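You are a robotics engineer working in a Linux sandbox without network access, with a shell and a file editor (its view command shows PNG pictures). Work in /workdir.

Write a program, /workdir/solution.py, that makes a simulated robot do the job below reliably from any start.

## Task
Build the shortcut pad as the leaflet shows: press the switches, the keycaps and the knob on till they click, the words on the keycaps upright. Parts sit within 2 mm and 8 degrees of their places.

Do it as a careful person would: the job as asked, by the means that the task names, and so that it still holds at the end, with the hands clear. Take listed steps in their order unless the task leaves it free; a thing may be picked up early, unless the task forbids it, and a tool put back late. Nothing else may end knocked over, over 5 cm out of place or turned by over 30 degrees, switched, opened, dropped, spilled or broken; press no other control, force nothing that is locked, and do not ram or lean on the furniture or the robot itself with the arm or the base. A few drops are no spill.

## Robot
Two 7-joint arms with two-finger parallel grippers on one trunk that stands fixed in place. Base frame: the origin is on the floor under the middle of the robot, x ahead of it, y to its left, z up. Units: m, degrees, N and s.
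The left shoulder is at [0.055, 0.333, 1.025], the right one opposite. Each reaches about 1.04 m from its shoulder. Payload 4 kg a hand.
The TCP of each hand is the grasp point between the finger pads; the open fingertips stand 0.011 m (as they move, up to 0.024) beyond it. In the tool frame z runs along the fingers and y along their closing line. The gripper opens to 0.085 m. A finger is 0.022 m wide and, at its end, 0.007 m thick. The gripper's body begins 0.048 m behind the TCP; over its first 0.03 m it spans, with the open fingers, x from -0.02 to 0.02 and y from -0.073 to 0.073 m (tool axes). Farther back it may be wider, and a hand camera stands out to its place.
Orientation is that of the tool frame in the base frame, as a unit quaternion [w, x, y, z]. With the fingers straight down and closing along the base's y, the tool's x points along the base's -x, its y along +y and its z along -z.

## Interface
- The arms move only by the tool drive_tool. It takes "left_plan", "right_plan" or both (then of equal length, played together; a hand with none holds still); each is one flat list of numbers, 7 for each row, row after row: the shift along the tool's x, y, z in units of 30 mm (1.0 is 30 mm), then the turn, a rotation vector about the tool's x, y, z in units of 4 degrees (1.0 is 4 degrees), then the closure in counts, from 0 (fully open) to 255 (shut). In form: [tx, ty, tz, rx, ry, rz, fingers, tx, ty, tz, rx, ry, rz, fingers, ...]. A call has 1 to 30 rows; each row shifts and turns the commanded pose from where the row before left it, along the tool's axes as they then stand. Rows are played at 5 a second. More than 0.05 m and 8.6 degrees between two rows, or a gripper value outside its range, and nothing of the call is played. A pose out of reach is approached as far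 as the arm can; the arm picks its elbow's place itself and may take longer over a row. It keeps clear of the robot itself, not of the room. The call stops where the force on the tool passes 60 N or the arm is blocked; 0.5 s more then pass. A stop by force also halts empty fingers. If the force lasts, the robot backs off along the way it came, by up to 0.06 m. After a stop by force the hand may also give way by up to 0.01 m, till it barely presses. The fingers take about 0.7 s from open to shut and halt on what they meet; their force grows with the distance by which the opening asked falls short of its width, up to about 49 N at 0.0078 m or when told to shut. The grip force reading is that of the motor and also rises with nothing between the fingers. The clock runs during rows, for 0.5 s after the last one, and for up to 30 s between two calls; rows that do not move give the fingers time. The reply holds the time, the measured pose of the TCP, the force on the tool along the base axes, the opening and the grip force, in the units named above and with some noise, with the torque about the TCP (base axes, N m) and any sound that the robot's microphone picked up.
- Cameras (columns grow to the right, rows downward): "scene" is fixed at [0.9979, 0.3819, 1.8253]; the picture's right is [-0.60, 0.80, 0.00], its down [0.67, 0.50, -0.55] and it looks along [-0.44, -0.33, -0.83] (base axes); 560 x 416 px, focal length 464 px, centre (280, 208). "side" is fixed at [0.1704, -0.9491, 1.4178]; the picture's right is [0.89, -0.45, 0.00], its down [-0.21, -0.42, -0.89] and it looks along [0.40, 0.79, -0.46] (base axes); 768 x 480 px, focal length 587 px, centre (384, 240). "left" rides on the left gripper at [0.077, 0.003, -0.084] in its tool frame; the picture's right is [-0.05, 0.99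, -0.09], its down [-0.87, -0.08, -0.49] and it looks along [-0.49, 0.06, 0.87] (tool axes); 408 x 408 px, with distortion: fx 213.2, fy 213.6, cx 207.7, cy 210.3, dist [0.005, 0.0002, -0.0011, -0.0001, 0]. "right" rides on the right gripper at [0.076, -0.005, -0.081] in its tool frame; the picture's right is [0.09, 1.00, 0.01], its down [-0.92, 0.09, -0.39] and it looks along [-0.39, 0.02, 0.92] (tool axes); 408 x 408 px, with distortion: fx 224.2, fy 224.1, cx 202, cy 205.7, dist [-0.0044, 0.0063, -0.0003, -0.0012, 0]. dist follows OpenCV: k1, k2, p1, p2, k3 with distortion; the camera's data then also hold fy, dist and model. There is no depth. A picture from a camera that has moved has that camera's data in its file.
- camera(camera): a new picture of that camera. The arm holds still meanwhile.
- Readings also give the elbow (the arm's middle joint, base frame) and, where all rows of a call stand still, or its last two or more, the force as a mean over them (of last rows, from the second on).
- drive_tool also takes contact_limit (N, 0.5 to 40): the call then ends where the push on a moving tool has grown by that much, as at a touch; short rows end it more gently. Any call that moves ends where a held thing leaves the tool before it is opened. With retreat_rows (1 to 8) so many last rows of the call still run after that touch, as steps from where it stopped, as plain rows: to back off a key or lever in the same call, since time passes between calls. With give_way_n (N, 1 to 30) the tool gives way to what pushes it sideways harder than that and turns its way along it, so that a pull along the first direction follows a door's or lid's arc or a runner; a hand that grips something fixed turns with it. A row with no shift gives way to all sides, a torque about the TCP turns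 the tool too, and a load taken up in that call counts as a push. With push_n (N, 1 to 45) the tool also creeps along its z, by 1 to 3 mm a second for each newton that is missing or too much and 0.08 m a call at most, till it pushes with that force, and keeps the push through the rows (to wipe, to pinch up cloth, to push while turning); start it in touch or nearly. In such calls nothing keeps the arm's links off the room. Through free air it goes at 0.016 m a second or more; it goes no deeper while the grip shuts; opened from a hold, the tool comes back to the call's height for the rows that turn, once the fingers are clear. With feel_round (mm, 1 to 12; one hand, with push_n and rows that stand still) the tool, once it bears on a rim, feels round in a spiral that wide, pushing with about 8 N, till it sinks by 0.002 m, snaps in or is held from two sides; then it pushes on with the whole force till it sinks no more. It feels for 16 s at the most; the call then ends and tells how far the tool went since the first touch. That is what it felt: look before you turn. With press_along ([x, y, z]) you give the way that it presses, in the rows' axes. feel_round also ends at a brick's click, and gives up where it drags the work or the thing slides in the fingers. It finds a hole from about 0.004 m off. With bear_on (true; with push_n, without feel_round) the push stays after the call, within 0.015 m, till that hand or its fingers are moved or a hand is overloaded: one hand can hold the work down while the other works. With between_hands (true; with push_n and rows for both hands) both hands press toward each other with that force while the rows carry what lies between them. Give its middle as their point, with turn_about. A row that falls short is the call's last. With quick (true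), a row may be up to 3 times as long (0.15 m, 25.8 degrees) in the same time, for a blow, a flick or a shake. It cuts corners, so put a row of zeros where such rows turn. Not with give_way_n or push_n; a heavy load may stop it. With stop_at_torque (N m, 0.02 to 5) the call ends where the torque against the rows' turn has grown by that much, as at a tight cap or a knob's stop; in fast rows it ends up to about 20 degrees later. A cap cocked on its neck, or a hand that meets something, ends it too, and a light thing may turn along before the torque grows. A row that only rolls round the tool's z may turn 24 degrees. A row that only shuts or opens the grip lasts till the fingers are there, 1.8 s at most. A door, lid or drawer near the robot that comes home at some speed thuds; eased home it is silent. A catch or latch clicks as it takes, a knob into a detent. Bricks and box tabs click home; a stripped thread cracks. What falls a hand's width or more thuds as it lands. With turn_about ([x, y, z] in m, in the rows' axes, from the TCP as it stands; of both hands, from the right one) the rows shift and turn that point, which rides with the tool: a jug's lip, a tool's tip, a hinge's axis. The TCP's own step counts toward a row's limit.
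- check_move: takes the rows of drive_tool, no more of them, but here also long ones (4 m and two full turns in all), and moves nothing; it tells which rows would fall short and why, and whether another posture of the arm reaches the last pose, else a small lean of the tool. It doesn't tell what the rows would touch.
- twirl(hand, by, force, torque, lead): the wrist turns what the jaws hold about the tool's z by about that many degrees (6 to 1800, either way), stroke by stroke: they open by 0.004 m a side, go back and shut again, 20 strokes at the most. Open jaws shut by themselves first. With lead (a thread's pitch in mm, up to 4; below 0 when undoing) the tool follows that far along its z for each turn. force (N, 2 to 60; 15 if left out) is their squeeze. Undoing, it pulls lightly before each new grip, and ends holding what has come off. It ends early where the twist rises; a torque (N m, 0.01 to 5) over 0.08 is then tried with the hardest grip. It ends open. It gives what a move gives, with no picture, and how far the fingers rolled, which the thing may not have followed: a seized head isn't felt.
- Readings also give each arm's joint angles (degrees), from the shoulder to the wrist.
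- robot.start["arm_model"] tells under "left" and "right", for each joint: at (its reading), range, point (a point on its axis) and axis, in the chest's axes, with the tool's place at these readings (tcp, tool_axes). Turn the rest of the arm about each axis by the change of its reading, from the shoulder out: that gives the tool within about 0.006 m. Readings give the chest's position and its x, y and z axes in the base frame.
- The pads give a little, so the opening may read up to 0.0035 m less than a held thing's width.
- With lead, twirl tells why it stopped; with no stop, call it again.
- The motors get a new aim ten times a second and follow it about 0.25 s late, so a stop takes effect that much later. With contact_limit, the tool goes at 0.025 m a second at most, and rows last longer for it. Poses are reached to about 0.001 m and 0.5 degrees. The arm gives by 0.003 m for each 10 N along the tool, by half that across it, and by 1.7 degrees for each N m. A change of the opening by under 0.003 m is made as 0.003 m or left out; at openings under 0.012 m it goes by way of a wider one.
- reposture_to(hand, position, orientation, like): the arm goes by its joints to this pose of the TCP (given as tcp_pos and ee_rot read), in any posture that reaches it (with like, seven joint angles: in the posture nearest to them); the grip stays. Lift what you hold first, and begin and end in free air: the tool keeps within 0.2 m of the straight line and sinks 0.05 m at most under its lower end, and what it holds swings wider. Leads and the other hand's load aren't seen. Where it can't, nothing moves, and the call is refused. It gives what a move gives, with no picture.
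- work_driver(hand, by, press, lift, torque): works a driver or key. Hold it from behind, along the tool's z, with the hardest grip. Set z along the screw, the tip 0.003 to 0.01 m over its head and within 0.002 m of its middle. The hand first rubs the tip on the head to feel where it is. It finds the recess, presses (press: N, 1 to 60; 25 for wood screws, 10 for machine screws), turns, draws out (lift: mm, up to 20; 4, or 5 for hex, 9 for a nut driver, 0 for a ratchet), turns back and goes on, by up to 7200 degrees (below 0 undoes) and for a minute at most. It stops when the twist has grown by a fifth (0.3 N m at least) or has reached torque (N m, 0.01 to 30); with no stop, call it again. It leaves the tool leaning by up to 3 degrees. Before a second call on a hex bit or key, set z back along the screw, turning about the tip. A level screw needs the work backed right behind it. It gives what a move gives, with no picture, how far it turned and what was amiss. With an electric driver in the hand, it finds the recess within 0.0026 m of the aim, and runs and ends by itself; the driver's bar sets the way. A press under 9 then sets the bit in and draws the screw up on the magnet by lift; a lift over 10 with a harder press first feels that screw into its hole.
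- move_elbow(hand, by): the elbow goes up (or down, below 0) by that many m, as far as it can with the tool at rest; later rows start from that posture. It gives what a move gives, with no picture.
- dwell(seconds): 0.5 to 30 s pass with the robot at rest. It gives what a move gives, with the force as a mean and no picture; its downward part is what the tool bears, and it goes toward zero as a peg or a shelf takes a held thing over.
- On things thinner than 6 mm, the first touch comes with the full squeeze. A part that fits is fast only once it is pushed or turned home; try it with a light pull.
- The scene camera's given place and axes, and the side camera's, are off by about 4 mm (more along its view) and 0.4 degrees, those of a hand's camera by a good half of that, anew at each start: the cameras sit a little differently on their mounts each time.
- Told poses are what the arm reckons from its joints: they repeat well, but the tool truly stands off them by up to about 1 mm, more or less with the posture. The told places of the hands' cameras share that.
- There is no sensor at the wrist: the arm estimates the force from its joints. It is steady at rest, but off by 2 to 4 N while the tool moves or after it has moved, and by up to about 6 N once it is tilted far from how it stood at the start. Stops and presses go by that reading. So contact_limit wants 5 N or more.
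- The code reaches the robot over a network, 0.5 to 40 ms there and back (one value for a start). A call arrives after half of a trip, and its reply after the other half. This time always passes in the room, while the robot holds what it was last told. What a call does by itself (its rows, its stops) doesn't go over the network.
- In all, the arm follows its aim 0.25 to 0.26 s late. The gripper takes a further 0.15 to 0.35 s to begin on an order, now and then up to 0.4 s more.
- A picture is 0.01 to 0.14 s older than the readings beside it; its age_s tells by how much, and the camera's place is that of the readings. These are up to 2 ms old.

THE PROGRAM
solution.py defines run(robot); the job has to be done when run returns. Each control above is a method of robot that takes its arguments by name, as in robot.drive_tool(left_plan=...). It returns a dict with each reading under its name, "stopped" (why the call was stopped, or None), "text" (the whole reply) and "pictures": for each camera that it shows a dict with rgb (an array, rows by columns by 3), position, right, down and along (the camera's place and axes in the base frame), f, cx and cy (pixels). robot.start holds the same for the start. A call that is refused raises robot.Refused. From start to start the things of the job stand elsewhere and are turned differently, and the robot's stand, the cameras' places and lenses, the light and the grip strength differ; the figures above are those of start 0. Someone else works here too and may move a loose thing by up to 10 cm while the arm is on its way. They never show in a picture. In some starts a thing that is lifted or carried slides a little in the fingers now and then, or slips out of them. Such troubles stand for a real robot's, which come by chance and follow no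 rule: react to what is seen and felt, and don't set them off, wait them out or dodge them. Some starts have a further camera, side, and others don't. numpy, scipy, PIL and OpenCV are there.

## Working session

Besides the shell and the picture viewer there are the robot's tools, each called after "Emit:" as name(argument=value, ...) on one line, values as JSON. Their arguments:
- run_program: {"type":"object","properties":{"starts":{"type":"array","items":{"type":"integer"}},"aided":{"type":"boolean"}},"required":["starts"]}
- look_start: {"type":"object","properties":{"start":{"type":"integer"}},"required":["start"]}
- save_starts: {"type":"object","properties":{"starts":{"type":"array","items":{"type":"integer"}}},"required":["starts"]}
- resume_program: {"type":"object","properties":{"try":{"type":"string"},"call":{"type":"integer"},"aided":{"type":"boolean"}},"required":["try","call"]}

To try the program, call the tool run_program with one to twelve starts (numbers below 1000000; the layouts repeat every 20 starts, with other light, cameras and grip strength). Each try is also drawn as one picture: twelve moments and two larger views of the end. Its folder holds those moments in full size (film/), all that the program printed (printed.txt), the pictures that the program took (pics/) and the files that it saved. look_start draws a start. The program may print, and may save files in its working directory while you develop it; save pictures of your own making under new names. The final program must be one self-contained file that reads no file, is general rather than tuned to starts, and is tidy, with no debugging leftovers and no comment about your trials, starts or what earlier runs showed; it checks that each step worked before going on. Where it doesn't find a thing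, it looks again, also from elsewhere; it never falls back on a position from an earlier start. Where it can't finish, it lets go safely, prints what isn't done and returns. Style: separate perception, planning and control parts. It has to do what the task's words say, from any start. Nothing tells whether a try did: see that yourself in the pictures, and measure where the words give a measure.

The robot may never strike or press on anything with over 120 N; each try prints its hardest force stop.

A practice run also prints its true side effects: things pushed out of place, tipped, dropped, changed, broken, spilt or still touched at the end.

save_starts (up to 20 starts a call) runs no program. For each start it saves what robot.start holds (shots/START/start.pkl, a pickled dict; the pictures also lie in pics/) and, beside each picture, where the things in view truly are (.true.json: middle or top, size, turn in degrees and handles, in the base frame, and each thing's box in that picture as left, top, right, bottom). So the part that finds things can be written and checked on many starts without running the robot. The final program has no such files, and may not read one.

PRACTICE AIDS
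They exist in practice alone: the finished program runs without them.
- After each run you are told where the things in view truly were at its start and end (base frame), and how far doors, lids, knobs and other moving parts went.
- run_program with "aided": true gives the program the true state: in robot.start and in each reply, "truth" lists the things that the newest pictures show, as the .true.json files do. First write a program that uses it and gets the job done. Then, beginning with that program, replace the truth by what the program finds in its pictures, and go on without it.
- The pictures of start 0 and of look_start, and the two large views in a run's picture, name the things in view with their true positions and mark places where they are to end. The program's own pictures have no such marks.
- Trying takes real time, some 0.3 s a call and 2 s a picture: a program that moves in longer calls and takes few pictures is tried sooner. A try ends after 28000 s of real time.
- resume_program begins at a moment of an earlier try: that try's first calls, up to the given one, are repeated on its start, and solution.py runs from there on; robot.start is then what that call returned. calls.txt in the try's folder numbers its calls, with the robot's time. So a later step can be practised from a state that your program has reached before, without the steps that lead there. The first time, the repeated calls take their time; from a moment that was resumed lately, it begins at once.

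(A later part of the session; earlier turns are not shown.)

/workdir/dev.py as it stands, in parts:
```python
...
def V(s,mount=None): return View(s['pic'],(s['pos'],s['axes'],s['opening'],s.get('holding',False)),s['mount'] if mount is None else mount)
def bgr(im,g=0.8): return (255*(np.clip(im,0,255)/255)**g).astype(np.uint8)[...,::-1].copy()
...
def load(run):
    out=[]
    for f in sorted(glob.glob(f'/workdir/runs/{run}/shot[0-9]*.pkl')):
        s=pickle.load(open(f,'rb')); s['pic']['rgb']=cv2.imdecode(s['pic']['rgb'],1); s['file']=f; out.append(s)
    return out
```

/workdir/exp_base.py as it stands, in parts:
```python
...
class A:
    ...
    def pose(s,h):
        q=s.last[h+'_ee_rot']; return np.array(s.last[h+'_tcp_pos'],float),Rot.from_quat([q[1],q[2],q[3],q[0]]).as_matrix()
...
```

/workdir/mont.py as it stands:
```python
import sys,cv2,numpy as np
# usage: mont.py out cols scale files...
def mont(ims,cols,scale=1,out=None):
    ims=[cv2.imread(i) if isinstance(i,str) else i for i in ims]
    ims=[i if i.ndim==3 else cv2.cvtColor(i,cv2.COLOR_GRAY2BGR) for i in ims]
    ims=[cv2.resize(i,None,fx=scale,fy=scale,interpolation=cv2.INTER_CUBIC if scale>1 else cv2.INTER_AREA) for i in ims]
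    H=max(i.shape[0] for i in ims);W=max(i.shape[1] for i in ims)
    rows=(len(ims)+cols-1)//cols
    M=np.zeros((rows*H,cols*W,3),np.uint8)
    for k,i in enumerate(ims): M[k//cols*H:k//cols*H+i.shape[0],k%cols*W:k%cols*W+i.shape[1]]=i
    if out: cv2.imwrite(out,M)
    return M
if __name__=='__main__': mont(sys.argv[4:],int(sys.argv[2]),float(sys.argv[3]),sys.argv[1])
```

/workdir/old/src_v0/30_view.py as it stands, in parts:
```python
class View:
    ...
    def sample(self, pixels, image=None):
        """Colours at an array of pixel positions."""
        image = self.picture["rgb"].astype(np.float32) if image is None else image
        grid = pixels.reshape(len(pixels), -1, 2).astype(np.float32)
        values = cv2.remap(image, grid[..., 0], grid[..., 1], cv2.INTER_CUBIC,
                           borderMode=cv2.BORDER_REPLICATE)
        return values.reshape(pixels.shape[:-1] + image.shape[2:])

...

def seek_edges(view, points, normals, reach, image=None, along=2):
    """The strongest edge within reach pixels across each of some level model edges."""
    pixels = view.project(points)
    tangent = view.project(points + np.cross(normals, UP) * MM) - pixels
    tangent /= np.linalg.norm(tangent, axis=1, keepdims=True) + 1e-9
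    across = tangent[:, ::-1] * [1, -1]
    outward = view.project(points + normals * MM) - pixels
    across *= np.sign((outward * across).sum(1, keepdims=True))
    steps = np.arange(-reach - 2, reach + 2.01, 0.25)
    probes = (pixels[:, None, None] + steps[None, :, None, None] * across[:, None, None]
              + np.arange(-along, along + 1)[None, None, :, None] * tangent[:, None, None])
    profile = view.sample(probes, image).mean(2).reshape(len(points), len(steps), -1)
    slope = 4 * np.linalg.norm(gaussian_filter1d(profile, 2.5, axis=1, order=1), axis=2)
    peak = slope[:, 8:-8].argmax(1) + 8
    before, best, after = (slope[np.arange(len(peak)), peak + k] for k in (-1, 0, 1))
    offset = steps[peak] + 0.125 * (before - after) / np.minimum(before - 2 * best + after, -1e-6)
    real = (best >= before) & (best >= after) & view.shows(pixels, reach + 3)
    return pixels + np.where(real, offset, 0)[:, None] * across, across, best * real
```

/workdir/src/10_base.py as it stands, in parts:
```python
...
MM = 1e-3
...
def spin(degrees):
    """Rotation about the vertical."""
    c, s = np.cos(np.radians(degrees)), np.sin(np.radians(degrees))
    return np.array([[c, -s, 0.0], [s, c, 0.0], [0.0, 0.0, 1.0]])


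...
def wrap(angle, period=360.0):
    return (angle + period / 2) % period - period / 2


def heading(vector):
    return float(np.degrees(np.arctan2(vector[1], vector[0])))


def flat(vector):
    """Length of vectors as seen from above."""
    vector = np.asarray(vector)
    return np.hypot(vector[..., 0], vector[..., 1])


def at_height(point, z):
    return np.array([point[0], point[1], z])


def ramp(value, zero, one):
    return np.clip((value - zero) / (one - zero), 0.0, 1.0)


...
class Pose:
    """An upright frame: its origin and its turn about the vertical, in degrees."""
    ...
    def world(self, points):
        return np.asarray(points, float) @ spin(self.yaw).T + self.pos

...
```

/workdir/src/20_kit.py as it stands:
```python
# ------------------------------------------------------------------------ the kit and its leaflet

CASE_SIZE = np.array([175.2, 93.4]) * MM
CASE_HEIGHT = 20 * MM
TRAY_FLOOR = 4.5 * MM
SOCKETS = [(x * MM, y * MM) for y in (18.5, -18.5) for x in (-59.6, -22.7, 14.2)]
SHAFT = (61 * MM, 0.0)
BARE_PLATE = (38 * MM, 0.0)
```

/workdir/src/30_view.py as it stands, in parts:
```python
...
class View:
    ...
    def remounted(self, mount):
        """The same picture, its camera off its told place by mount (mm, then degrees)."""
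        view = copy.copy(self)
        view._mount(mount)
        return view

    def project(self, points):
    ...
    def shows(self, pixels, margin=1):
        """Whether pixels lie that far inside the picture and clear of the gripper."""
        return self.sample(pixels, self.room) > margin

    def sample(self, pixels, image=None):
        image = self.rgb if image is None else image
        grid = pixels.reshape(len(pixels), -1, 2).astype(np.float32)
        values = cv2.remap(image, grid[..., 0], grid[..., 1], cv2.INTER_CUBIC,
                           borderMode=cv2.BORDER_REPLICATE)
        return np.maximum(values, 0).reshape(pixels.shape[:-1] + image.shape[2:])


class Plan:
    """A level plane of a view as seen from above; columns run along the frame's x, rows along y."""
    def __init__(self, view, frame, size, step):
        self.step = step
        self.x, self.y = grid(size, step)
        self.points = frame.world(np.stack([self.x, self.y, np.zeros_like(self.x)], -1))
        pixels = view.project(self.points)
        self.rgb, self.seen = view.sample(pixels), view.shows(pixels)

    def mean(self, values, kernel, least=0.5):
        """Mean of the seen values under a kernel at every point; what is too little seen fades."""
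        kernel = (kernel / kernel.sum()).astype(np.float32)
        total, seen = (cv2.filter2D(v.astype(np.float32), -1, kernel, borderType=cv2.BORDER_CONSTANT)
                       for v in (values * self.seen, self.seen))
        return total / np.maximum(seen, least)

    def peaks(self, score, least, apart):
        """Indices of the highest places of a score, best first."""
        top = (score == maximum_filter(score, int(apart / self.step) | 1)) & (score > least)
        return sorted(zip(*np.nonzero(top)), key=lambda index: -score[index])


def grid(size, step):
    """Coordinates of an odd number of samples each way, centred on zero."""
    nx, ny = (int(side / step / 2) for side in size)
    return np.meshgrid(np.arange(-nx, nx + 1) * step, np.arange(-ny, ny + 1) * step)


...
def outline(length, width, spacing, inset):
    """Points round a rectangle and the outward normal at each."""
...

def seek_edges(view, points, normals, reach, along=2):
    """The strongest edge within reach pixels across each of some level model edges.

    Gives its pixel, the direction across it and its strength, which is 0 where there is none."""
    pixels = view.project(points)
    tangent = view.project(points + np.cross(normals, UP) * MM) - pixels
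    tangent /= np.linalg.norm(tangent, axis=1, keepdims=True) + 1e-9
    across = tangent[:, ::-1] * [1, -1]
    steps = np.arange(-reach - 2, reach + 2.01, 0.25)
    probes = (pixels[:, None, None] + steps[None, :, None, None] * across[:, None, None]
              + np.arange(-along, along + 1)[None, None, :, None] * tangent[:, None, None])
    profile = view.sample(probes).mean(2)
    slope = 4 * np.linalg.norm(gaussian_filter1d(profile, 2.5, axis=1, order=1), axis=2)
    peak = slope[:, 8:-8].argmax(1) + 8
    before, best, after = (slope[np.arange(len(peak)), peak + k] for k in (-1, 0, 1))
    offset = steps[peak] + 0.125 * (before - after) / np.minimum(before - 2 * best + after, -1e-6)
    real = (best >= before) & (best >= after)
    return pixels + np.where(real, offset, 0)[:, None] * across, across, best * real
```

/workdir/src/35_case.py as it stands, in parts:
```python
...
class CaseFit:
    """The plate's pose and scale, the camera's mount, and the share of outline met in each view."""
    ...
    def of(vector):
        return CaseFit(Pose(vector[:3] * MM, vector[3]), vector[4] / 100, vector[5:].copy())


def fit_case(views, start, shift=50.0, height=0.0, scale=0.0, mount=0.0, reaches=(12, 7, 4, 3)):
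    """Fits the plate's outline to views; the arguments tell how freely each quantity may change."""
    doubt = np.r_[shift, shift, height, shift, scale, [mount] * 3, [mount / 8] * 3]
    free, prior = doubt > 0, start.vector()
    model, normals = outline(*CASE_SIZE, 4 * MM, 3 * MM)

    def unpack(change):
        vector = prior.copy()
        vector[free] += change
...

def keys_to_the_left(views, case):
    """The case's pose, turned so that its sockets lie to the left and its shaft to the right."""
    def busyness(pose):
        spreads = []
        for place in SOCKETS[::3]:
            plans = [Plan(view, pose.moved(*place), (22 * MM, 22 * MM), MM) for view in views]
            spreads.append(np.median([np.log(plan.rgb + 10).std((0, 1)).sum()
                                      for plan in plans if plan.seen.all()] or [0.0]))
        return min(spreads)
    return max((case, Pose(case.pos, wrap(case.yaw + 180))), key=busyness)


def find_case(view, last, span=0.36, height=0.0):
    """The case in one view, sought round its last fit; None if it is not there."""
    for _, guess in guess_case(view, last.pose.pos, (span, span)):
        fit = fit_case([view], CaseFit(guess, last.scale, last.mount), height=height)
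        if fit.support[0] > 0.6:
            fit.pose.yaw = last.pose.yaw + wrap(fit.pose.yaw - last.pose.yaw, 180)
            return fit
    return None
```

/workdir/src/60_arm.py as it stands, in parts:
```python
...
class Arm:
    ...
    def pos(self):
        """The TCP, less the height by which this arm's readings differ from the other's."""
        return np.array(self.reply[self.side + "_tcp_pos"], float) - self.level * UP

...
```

```bash
cd /workdir && python3 - <<'E'
s=open('src/20_kit.py').read()
s=s.replace('[175.2, 93.4]','[175.7, 93.7]').replace('(18.5, -18.5)','(18.4, -18.4)').replace('(-59.6, -22.7, 14.2)','(-59.75, -22.9, 13.95)').replace('(38 * MM, 0.0)','(40 * MM, 0.0)')
open('src/20_kit.py','w').write(s)
s=open('src/30_view.py').read()
s=s.replace("def seek_edges(view, points, normals, reach, along=2):","def seek_edges(view, points, normals, reach, image=None, along=2):")
s=s.replace("profile = view.sample(probes).mean(2)","profile = view.sample(probes, image).mean(2).reshape(len(points), len(steps), -1)")
s=s.replace('''        return np.maximum(values, 0).reshape(''','''        return values.reshape(''').replace("self.rgb, self.seen = view.sample(pixels), view.shows(pixels)","self.rgb, self.seen = np.maximum(view.sample(pixels), 0), view.shows(pixels)")
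open('src/30_view.py','w').write(s)
s=open('src/35_case.py').read()
a=s.index('def fit_case'); b=s.index('def keys_to')
s=s[:a]+'''class CaseOutline:
    """The plate's outline in one view, sought in a colour mix that is blind to the plate's sheen."""
    MODEL, NORMALS = outline(*CASE_SIZE, 4 * MM, 3 * MM)

    def __init__(self, view, pose):
        red, _, blue = np.median(Plan(view, pose, 0.9 * CASE_SIZE, 3 * MM).rgb, (0, 1)) + 1
        self.view = view
        self.image = view.rgb[..., 0] - view.rgb[..., 2] * np.float32(np.clip(red / blue, 0.7, 1.2))

    def seek(self, fit, reach):
        view = self.view.remounted(fit.mount)
        points, outward = fit.pose.world(self.MODEL * fit.scale), self.NORMALS @ spin(fit.pose.yaw).T
        self.edges, self.across, strength = seek_edges(view, points, outward, reach, self.image)
        against_bench = ((view.pos - points) * outward).sum(1) < 0
        self.sought = against_bench & view.shows(view.project(points), reach + 3)
        self.found = self.sought & (strength > 2.5)

    def misses(self, fit):
        pixels = self.view.remounted(fit.mount).project(fit.pose.world(self.MODEL * fit.scale))
        return ((pixels - self.edges) * self.across).sum(1)

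    def support(self, fit):
        met = self.found & (abs(self.misses(fit)) < 1.0)
        both_ways = (abs(self.NORMALS[met, :2]).sum(0) >= 8).all()
        return both_ways * met.sum() / max(self.sought.sum(), 1)


def fit_case(views, start, shift=50.0, height=0.0, scale=0.0, mount=0.0):
    """Fits the plate's outline to views; the arguments tell how freely each quantity may change."""
    doubt = np.r_[shift, shift, height, shift, scale, [mount] * 3, [mount / 8] * 3]
    free = doubt > 0
    outlines = [CaseOutline(view, start.pose) for view in views]

    def changed(change):
        vector = start.vector()
        vector[free] += change
        return CaseFit.of(vector)

    def residuals(change):
        fit = changed(change)
        return np.concatenate([each.misses(fit)[each.found] for each in outlines]
                              + [0.2 * change / doubt[free]] * 25)

    change = np.zeros(free.sum())
    for reach in (12, 7, 4, 3):
        for each in outlines:
            each.seek(changed(change), reach)
        change = least_squares(residuals, change, loss="cauchy", f_scale=reach / 6).x
    fit = changed(change)
    fit.support = np.array([each.support(fit) for each in outlines])
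    return fit


'''+s[b:]
s=s.replace("def find_case(view, last, span=0.36, height=0.0):","def find_case(view, last, **doubts):").replace("(span, span)):\n        fit = fit_case([view], CaseFit(guess, last.scale, last.mount), height=height)","(0.5, 0.5)):\n        fit = fit_case([view], CaseFit(guess, last.scale, last.mount), **doubts)").replace("fit.support[0] > 0.6","fit.support[0] > 0.75")
open('src/35_case.py','w').write(s)
E
cat > t_case3.py <<'E'
exec(open('t_case.py').read().split('def prep')[0])
for r,S,vec in D:
    f0=CaseFit.of(vec); o=[]
    for s in load(r):
        if s['tag'] in('discover_case',) or s.get('what')=='survey' or (s['tag']=='measure_case' and len(o)<9):
            f=find_case(V(s,np.zeros(6)),CaseFit(Pose(at_height(f0.pose.pos+[.03,.02,0],0.885),-90),1,np.zeros(6)),height=20.,mount=3.)
            o.append(s['tag'][0]+(':--' if f is None else ':%.0f,%.0f,%.2f'%(flat(f.pose.pos-f0.pose.pos)/MM,(f.pose.pos-f0.pose.pos)[2]/MM,f.support[0])))
    print(r,' '.join(o))
E
python3 t_case3.py; python3 - <<'E'
from dev import *
RUNS=['014_start5','014_start12']+['015_start%d'%i for i in (0,1,2,3,4,6,7,9)]
ims=[]
for r in RUNS:
    S=sorted([s for s in load(r) if s.get('what')=='nadir'],key=lambda s:s['name'])
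    for s in S:
        t=s['part']; ims.append(bgr(Plan(V(s),Pose(np.r_[t['centre'][:2],t['foot_top_z'][1]],t['yaw']),(.05,.04),.3*MM).rgb,1)[::-1])
mont(ims,9,1,'pics/m.png')
E
```

```text
014_start5 d:4,0,1.00 m:3,-0,1.00 m:3,-0,1.00 m:13,9,0.98 m:-- m:-- m:-- m:2,-2,1.00 m:-- m:--
014_start12 d:2,-1,1.00 m:1,-1,0.98 m:1,-1,1.00 m:1,-1,1.00 m:1,-2,1.00 m:4,-0,1.00 m:4,-0,1.00 m:5,-2,1.00 m:-- m:--
015_start0 d:4,-0,1.00 m:3,-0,1.00 m:3,-1,1.00 m:8,6,1.00 m:3,-1,1.00 m:3,-3,1.00 m:3,-3,1.00 m:-- m:--
015_start1 d:2,-3,1.00 m:-- m:2,-3,1.00 m:2,-2,1.00 m:2,-3,1.00 m:-- m:-- m:0,-1,1.00 m:1,-1,1.00 m:1,-0,1.00 m:-- m:--
015_start2 d:3,4,1.00 d:3,4,1.00 m:4,3,1.00 m:3,3,1.00 m:8,13,0.98 m:3,3,1.00 m:-- m:4,-2,1.00 m:-- m:4,-1,1.00 m:-- m:--
015_start3 d:2,-4,1.00 m:2,-4,1.00 m:1,-3,1.00 m:-- m:-- m:2,0,1.00 m:2,-1,1.00 m:-- m:--
015_start4 d:2,-1,1.00 m:2,-1,1.00 m:2,-1,1.00 m:5,5,0.95 m:-- m:2,0,0.98 m:2,1,1.00 m:3,0,0.99 m:2,-0,0.98
015_start6 d:2,1,1.00 m:1,1,0.99 m:3,2,1.00 m:4,6,1.00 m:-- m:4,-4,1.00 m:4,-4,1.00 m:4,-4,1.00 m:4,-5,1.00 m:4,-4,1.00 m:206,11,0.79 m:--
015_start7 d:3,1,1.00 m:3,1,1.00 m:2,1,1.00 m:2,1,1.00 m:-- m:4,-3,0.99 m:5,-2,0.97 m:3,-3,0.98 m:9,9,0.89 m:4,-2,0.98 m:-- m:--
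015_start9 d:4,2,0.98 m:3,1,0.98 m:4,3,0.99 m:15,14,0.97 m:-- m:-- m:3,-1,1.00 m:2,-2,0.99 m:3,-1,1.00 m:2,-1,1.00 m:-- m:--
```

View /workdir/pics/m.png

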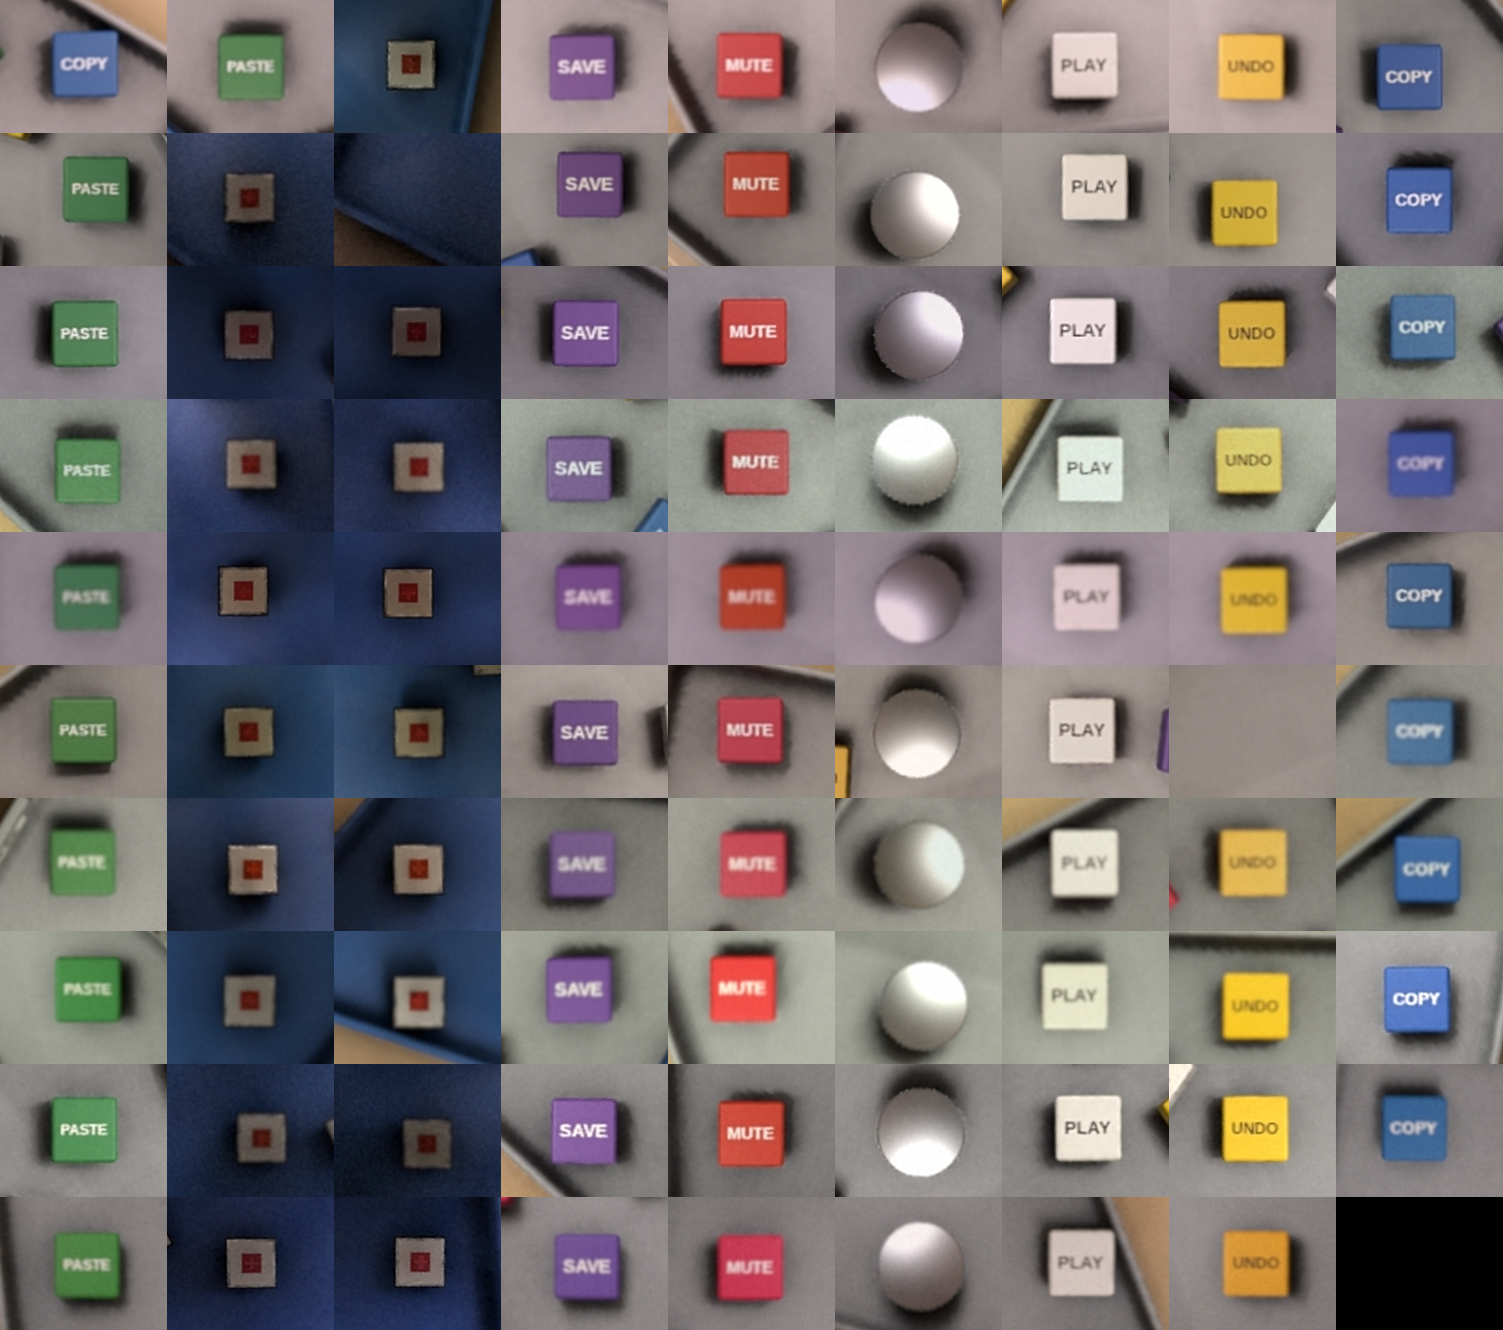

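```bash
cd /workdir
sed -i 's/fit.support\[0\] > 0.75/fit.support[0] > 0.85/' src/35_case.py
cat > src/20_kit.py <<'E'
# --------------------------------------------------------------------- the kit and its leaflet

CASE_SIZE = np.array([175.7, 93.7]) * MM
CASE_HEIGHT = 20 * MM
TRAY_FLOOR = 4.5 * MM

# Places on the case's plate, whose x runs toward the knob and whose y toward the back row.
SOCKETS = [(x * MM, y * MM) for y in (18.4, -18.4) for x in (-59.75, -22.9, 13.95)]
SHAFT = (61 * MM, 0.0)
BARE_PLATE = (40 * MM, 0.0)


@dataclass(frozen=True)
class Shape:
    """Sizes of a part, and the heights of its foot over the plate as it goes on."""
    width: float
    face: float
    height: float
    grip_height: float
    perched: float
    entered: float
    home: float


SWITCH = Shape(*np.array([15.2, 11.7, 16.5, 6.5, 0.0, -3.9, -5.0]) * MM)
KEYCAP = Shape(*np.array([19.8, 11.0, 11.0, 3.0, 12.1, 9.5, 8.0]) * MM)
KNOB = Shape(*np.array([26.5, 17.0, 17.0, 5.0, 12.5, 4.0, 3.0]) * MM)


@dataclass(frozen=True)
class Kind:
    name: str
    shape: Shape
    hue: float = None
    word: str = None


STEPS = [(Kind("switch", SWITCH), place) for place in SOCKETS] + list(zip(
    [Kind("blue keycap", KEYCAP, 215, "COPY"), Kind("green keycap", KEYCAP, 125, "PASTE"),
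     Kind("yellow keycap", KEYCAP, 46, "UNDO"), Kind("white keycap", KEYCAP, None, "PLAY"),
     Kind("red keycap", KEYCAP, 356, "MUTE"), Kind("purple keycap", KEYCAP, 278, "SAVE"),
     Kind("knob", KNOB)], SOCKETS + [SHAFT]))

E
cat > src/40_parts.py <<'E'
def face_outline(shape, spacing):
    """Points round a part's top face and their outward normals."""
    if shape is not KNOB:
        return outline(shape.width, shape.width, spacing, 2.5 * MM)
    angles = np.arange(0, 2 * np.pi, 2 * spacing / shape.width)
    normals = np.stack([np.cos(angles), np.sin(angles), 0 * angles], 1)
    return normals * shape.width / 2, normals


def outline_likeness(plan, shape):
    """How well each point of a plan is ringed by the outline of a top face, and at what yaw."""
    by_y, by_x = np.gradient(cv2.GaussianBlur(np.log(plan.rgb + 20), (0, 0), 0.7 * MM / plan.step),
                             plan.step / MM, axis=(0, 1))
    slopes = np.array([np.linalg.norm(by_x * float(np.cos(angle)) + by_y * float(np.sin(angle)), axis=2)
                       for angle in np.radians(np.arange(0, 180, 10))])
    edges = ramp(slopes - 1.5 * np.roll(slopes, 9, 0), 0.005, 0.06)
    points, normals = face_outline(shape, 2.5 * MM)
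    yaws, scores = np.arange(0, 1 if shape is KNOB else 90, 10), []
    for yaw in yaws:
        offsets = np.round(points @ spin(yaw).T / plan.step).astype(int)
        scores.append(sum(np.roll(edges[round((heading(normal) + yaw) / 10) % 18], -offset[1::-1], (0, 1))
                          for offset, normal in zip(offsets, normals)) / len(points))
    return np.max(scores, 0), yaws[np.argmax(scores, 0)]


def colour_likeness(plan, kind):
    """How much the colours round each point of a plan are those of a part."""
    radius = np.hypot(*grid((0.046, 0.046), plan.step)) / MM
    face, around = radius < 0.42 * kind.shape.width / MM, (radius > 17) & (radius < 22)
    hue, saturation, _ = cv2.split(cv2.cvtColor(plan.rgb + 5, cv2.COLOR_RGB2HSV))
    pale = ramp(saturation, 0.55, 0.3)
    if kind.shape is SWITCH:
        redness, housing = np.log((plan.rgb[..., 0] + 10) / (plan.rgb[..., 1] + 10)), face & (radius > 4.7)
        stem = plan.mean(redness, radius < 2.6) - plan.mean(redness, housing)
        return ramp(stem, 0.1, 0.4) * ramp(plan.mean(pale, housing), 0.2, 0.7)
    if kind.hue is not None:
        alike = ramp(abs(wrap(hue - kind.hue)), 45, 15) * ramp(saturation, 0.15, 0.35)
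        stands_out = plan.mean(alike * saturation, face) - plan.mean(alike * saturation, around)
        return plan.mean(alike, face) * ramp(stands_out, 0.02, 0.12)
    untinted = plan.mean(ramp(saturation, 0.4, 0.2), face)
    whiteness = np.log(plan.rgb.min(2) + 10)
    lighter = plan.mean(whiteness, face) - plan.mean(whiteness, around, 0.1)
    return untinted * (ramp(lighter, -0.8, -0.3) if kind.shape is KNOB else ramp(lighter, 0.0, 0.15))


def spot_parts(view, kind, centre, span, step=MM):
    """Scored poses of top faces of one kind in the level plane round centre, best first."""
    plan = Plan(view, Pose(centre), (span, span), step)
    ringed, yaw = outline_likeness(plan, kind.shape)
    score = ringed * colour_likeness(plan, kind) * plan.seen
    return [(score[i], Pose(plan.points[i], float(yaw[i]))) for i in plan.peaks(score, 0.35, 0.025)]


def fit_face(views, shape, face):
    """Fits a top face's outline to views; a second view gives its height, too."""
    model, normals = face_outline(shape, MM)
    doubt = np.array([5.0, 5.0, 5.0 if len(views) > 1 else 0.01, 10.0, 0.5])

    def pose(change):
        return Pose(face.pos + change[:3] * MM, face.yaw + change[3])

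    def rim(change):
        return pose(change).world(model + normals * change[4] * MM)

    def misses(change):
        return [((view.project(rim(change)) - edges) * across).sum(1)[found]
                for view, (edges, across, found) in zip(views, seen)]

    change = np.zeros(5)
    for reach in (5, 3, 2):
        seen, points, outward = [], rim(change), normals @ spin(pose(change).yaw).T
        for view in views:
            edges, across, strength = seek_edges(view, points, outward, reach, along=1)
            no_wall = ((view.pos - points) * outward).sum(1) < 0.03
            seen.append((edges, across, no_wall & (strength > 3) & view.shows(edges, 2)))
        change = least_squares(lambda c: np.concatenate(misses(c) + [0.2 * c / doubt]), change,
                               loss="cauchy", f_scale=reach / 5).x
    return pose(change), change[4]


def word_picture(word, plan):
    """A word as it is printed across a keycap, drawn on a plan's grid."""
    letters = []
    for letter in word:
        canvas = cv2.putText(np.zeros((140, 140), np.uint8), letter, (20, 115),
                             cv2.FONT_HERSHEY_SIMPLEX, 4, 255, 18)
        left, top, width, height = cv2.boundingRect(canvas)
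        gap = 0 if letter in "AVYT" else 6
        letters.append(cv2.resize(canvas[top:top + height, left - gap:left + width + gap], (width + 2 * gap, 100)))
    strip = np.hstack(letters).astype(np.float32)
    columns = (plan.x / (14.5 * MM) + 0.5) * strip.shape[1]
    rows = (0.5 - plan.y / (14.5 * MM / len(word))) * strip.shape[0]
    drawn = cv2.remap(strip, columns.astype(np.float32), rows.astype(np.float32), cv2.INTER_LINEAR)
    return cv2.GaussianBlur(drawn, (0, 0), 0.35 * MM / plan.step)


def word_matches(view, kind, face):
    """How well a keycap's word matches at each of the four quarter turns from the face's yaw."""
    def strokes(image):
        return image - cv2.GaussianBlur(image, (0, 0), 5)

    plan = Plan(view, face, (17.6 * MM, 17.6 * MM), 0.2 * MM)
    ink = strokes(plan.rgb.mean(2)) * (-1 if kind.word in ("UNDO", "PLAY") else 1)
    word = strokes(word_picture(kind.word, plan))[32:-32, 5:-5]
    return np.array([cv2.matchTemplate(np.rot90(ink, turns).copy(), word, cv2.TM_CCOEFF_NORMED).max()
                     for turns in range(4)])

E
cat > t_part.py <<'E'
from dev import *
RUNS=['014_start5','014_start12']+['015_start%d'%i for i in (0,1,2,3,4,6,7,9)]
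K={k.name:k for k,_ in STEPS}; K['key switch']=K['switch']; K['volume knob']=K['knob']
from collections import defaultdict
R=defaultdict(list); F=[]
for r in RUNS:
    S=load(r)
    for i,s in enumerate(S):
        if s.get('what')!='nadir': continue
        k=K[s['name']]; t=s['part']; v=V(s); z=s['case'][0][2]-CASE_HEIGHT+TRAY_FLOOR+k.shape.face
        c=spot_parts(v,k,at_height(t['centre'],z),0.09,.5*MM)
        c=[x for x in c if flat(x[1].pos-t['centre'])<.008]
        if not c: print(r,k.name,'none'); continue
        f,ds=fit_face([v],k.shape,c[0][1]); row=[c[0][0],ds,wrap(f.yaw-t['yaw'],90) if k.shape is not KNOB else 0,np.nan,np.nan,np.nan,np.nan]
        f.yaw=t['yaw']+wrap(f.yaw-t['yaw'],90)
        if k.word: m=word_matches(v,k,f); row[4:6]=m[0],m[0]-m[1:].max(); F.append((k.name,r,i,f.pos,f.yaw))
        if i+1<len(S) and S[i+1].get('what')=='over' and abs(s['mount']).sum()>0:
            v2=V(S[i+1]); f2,_=fit_face([v,v2],k.shape,f); row[3]=(f2.pos[2]-z)/MM
            if k.word: m=word_matches(v2,k,f2); row[6]=m[0]-m[1:].max()
        R[k.name].append(row)
pickle.dump(F,open('faces.pkl','wb'))
np.set_printoptions(precision=2,suppress=True,linewidth=200)
print('score dsize dyaw dz ncc margin margin_over')
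for n,a in R.items(): print(n[:6],'mean',np.nanmean(a,0),'min',np.nanmin(a,0),'max',np.nanmax(a,0)[1:4])
E
python3 t_part.py 2>&1 | grep -v -i 'warn\|for n,a'
```

```text
014_start12 switch none
015_start3 yellow keycap none
score dsize dyaw dz ncc margin margin_over
blue k mean [ 0.79 -0.26 -0.07 -1.19  0.87  0.54  0.48] min [ 0.74 -0.49 -1.32 -2.57  0.82  0.44  0.4 ] max [ 0.03  0.72 -0.48]
green  mean [ 0.71 -0.07 -0.1  -1.46  0.85  0.44  0.37] min [ 0.62 -0.29 -1.08 -2.43  0.82  0.4   0.21] max [ 0.16  0.83 -0.65]
yellow mean [ 1.   -0.19  0.1  -1.15  0.86  0.34  0.31] min [ 0.97 -0.33 -0.47 -1.53  0.81  0.32  0.21] max [-0.05  0.51 -0.61]
white  mean [ 1.   -0.14  0.16 -1.27  0.84  0.51  0.49] min [ 1.   -0.38 -0.14 -1.8   0.79  0.42  0.35] max [ 0.06  0.5  -0.57]
red ke mean [ 0.9  -0.19  0.1  -1.28  0.88  0.41  0.39] min [ 0.8  -0.35 -0.45 -2.07  0.82  0.35  0.34] max [-0.08  0.72 -0.66]
purple mean [ 0.66 -0.32  0.07 -0.89  0.86  0.18  0.17] min [ 0.47 -0.61 -0.95 -1.93  0.82  0.15  0.13] max [-0.07  1.43  0.37]
knob mean [ 0.78  0.02  0.   -3.17   nan   nan   nan] min [  0.71  -0.26   0.   -17.96    nan    nan    nan] max [ 0.17  0.   -0.19]
switch mean [ 1.   -0.17  0.25  0.06   nan   nan   nan] min [ 1.   -0.4  -0.5  -0.76   nan   nan   nan] max [-0.06  1.5   0.97]
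```

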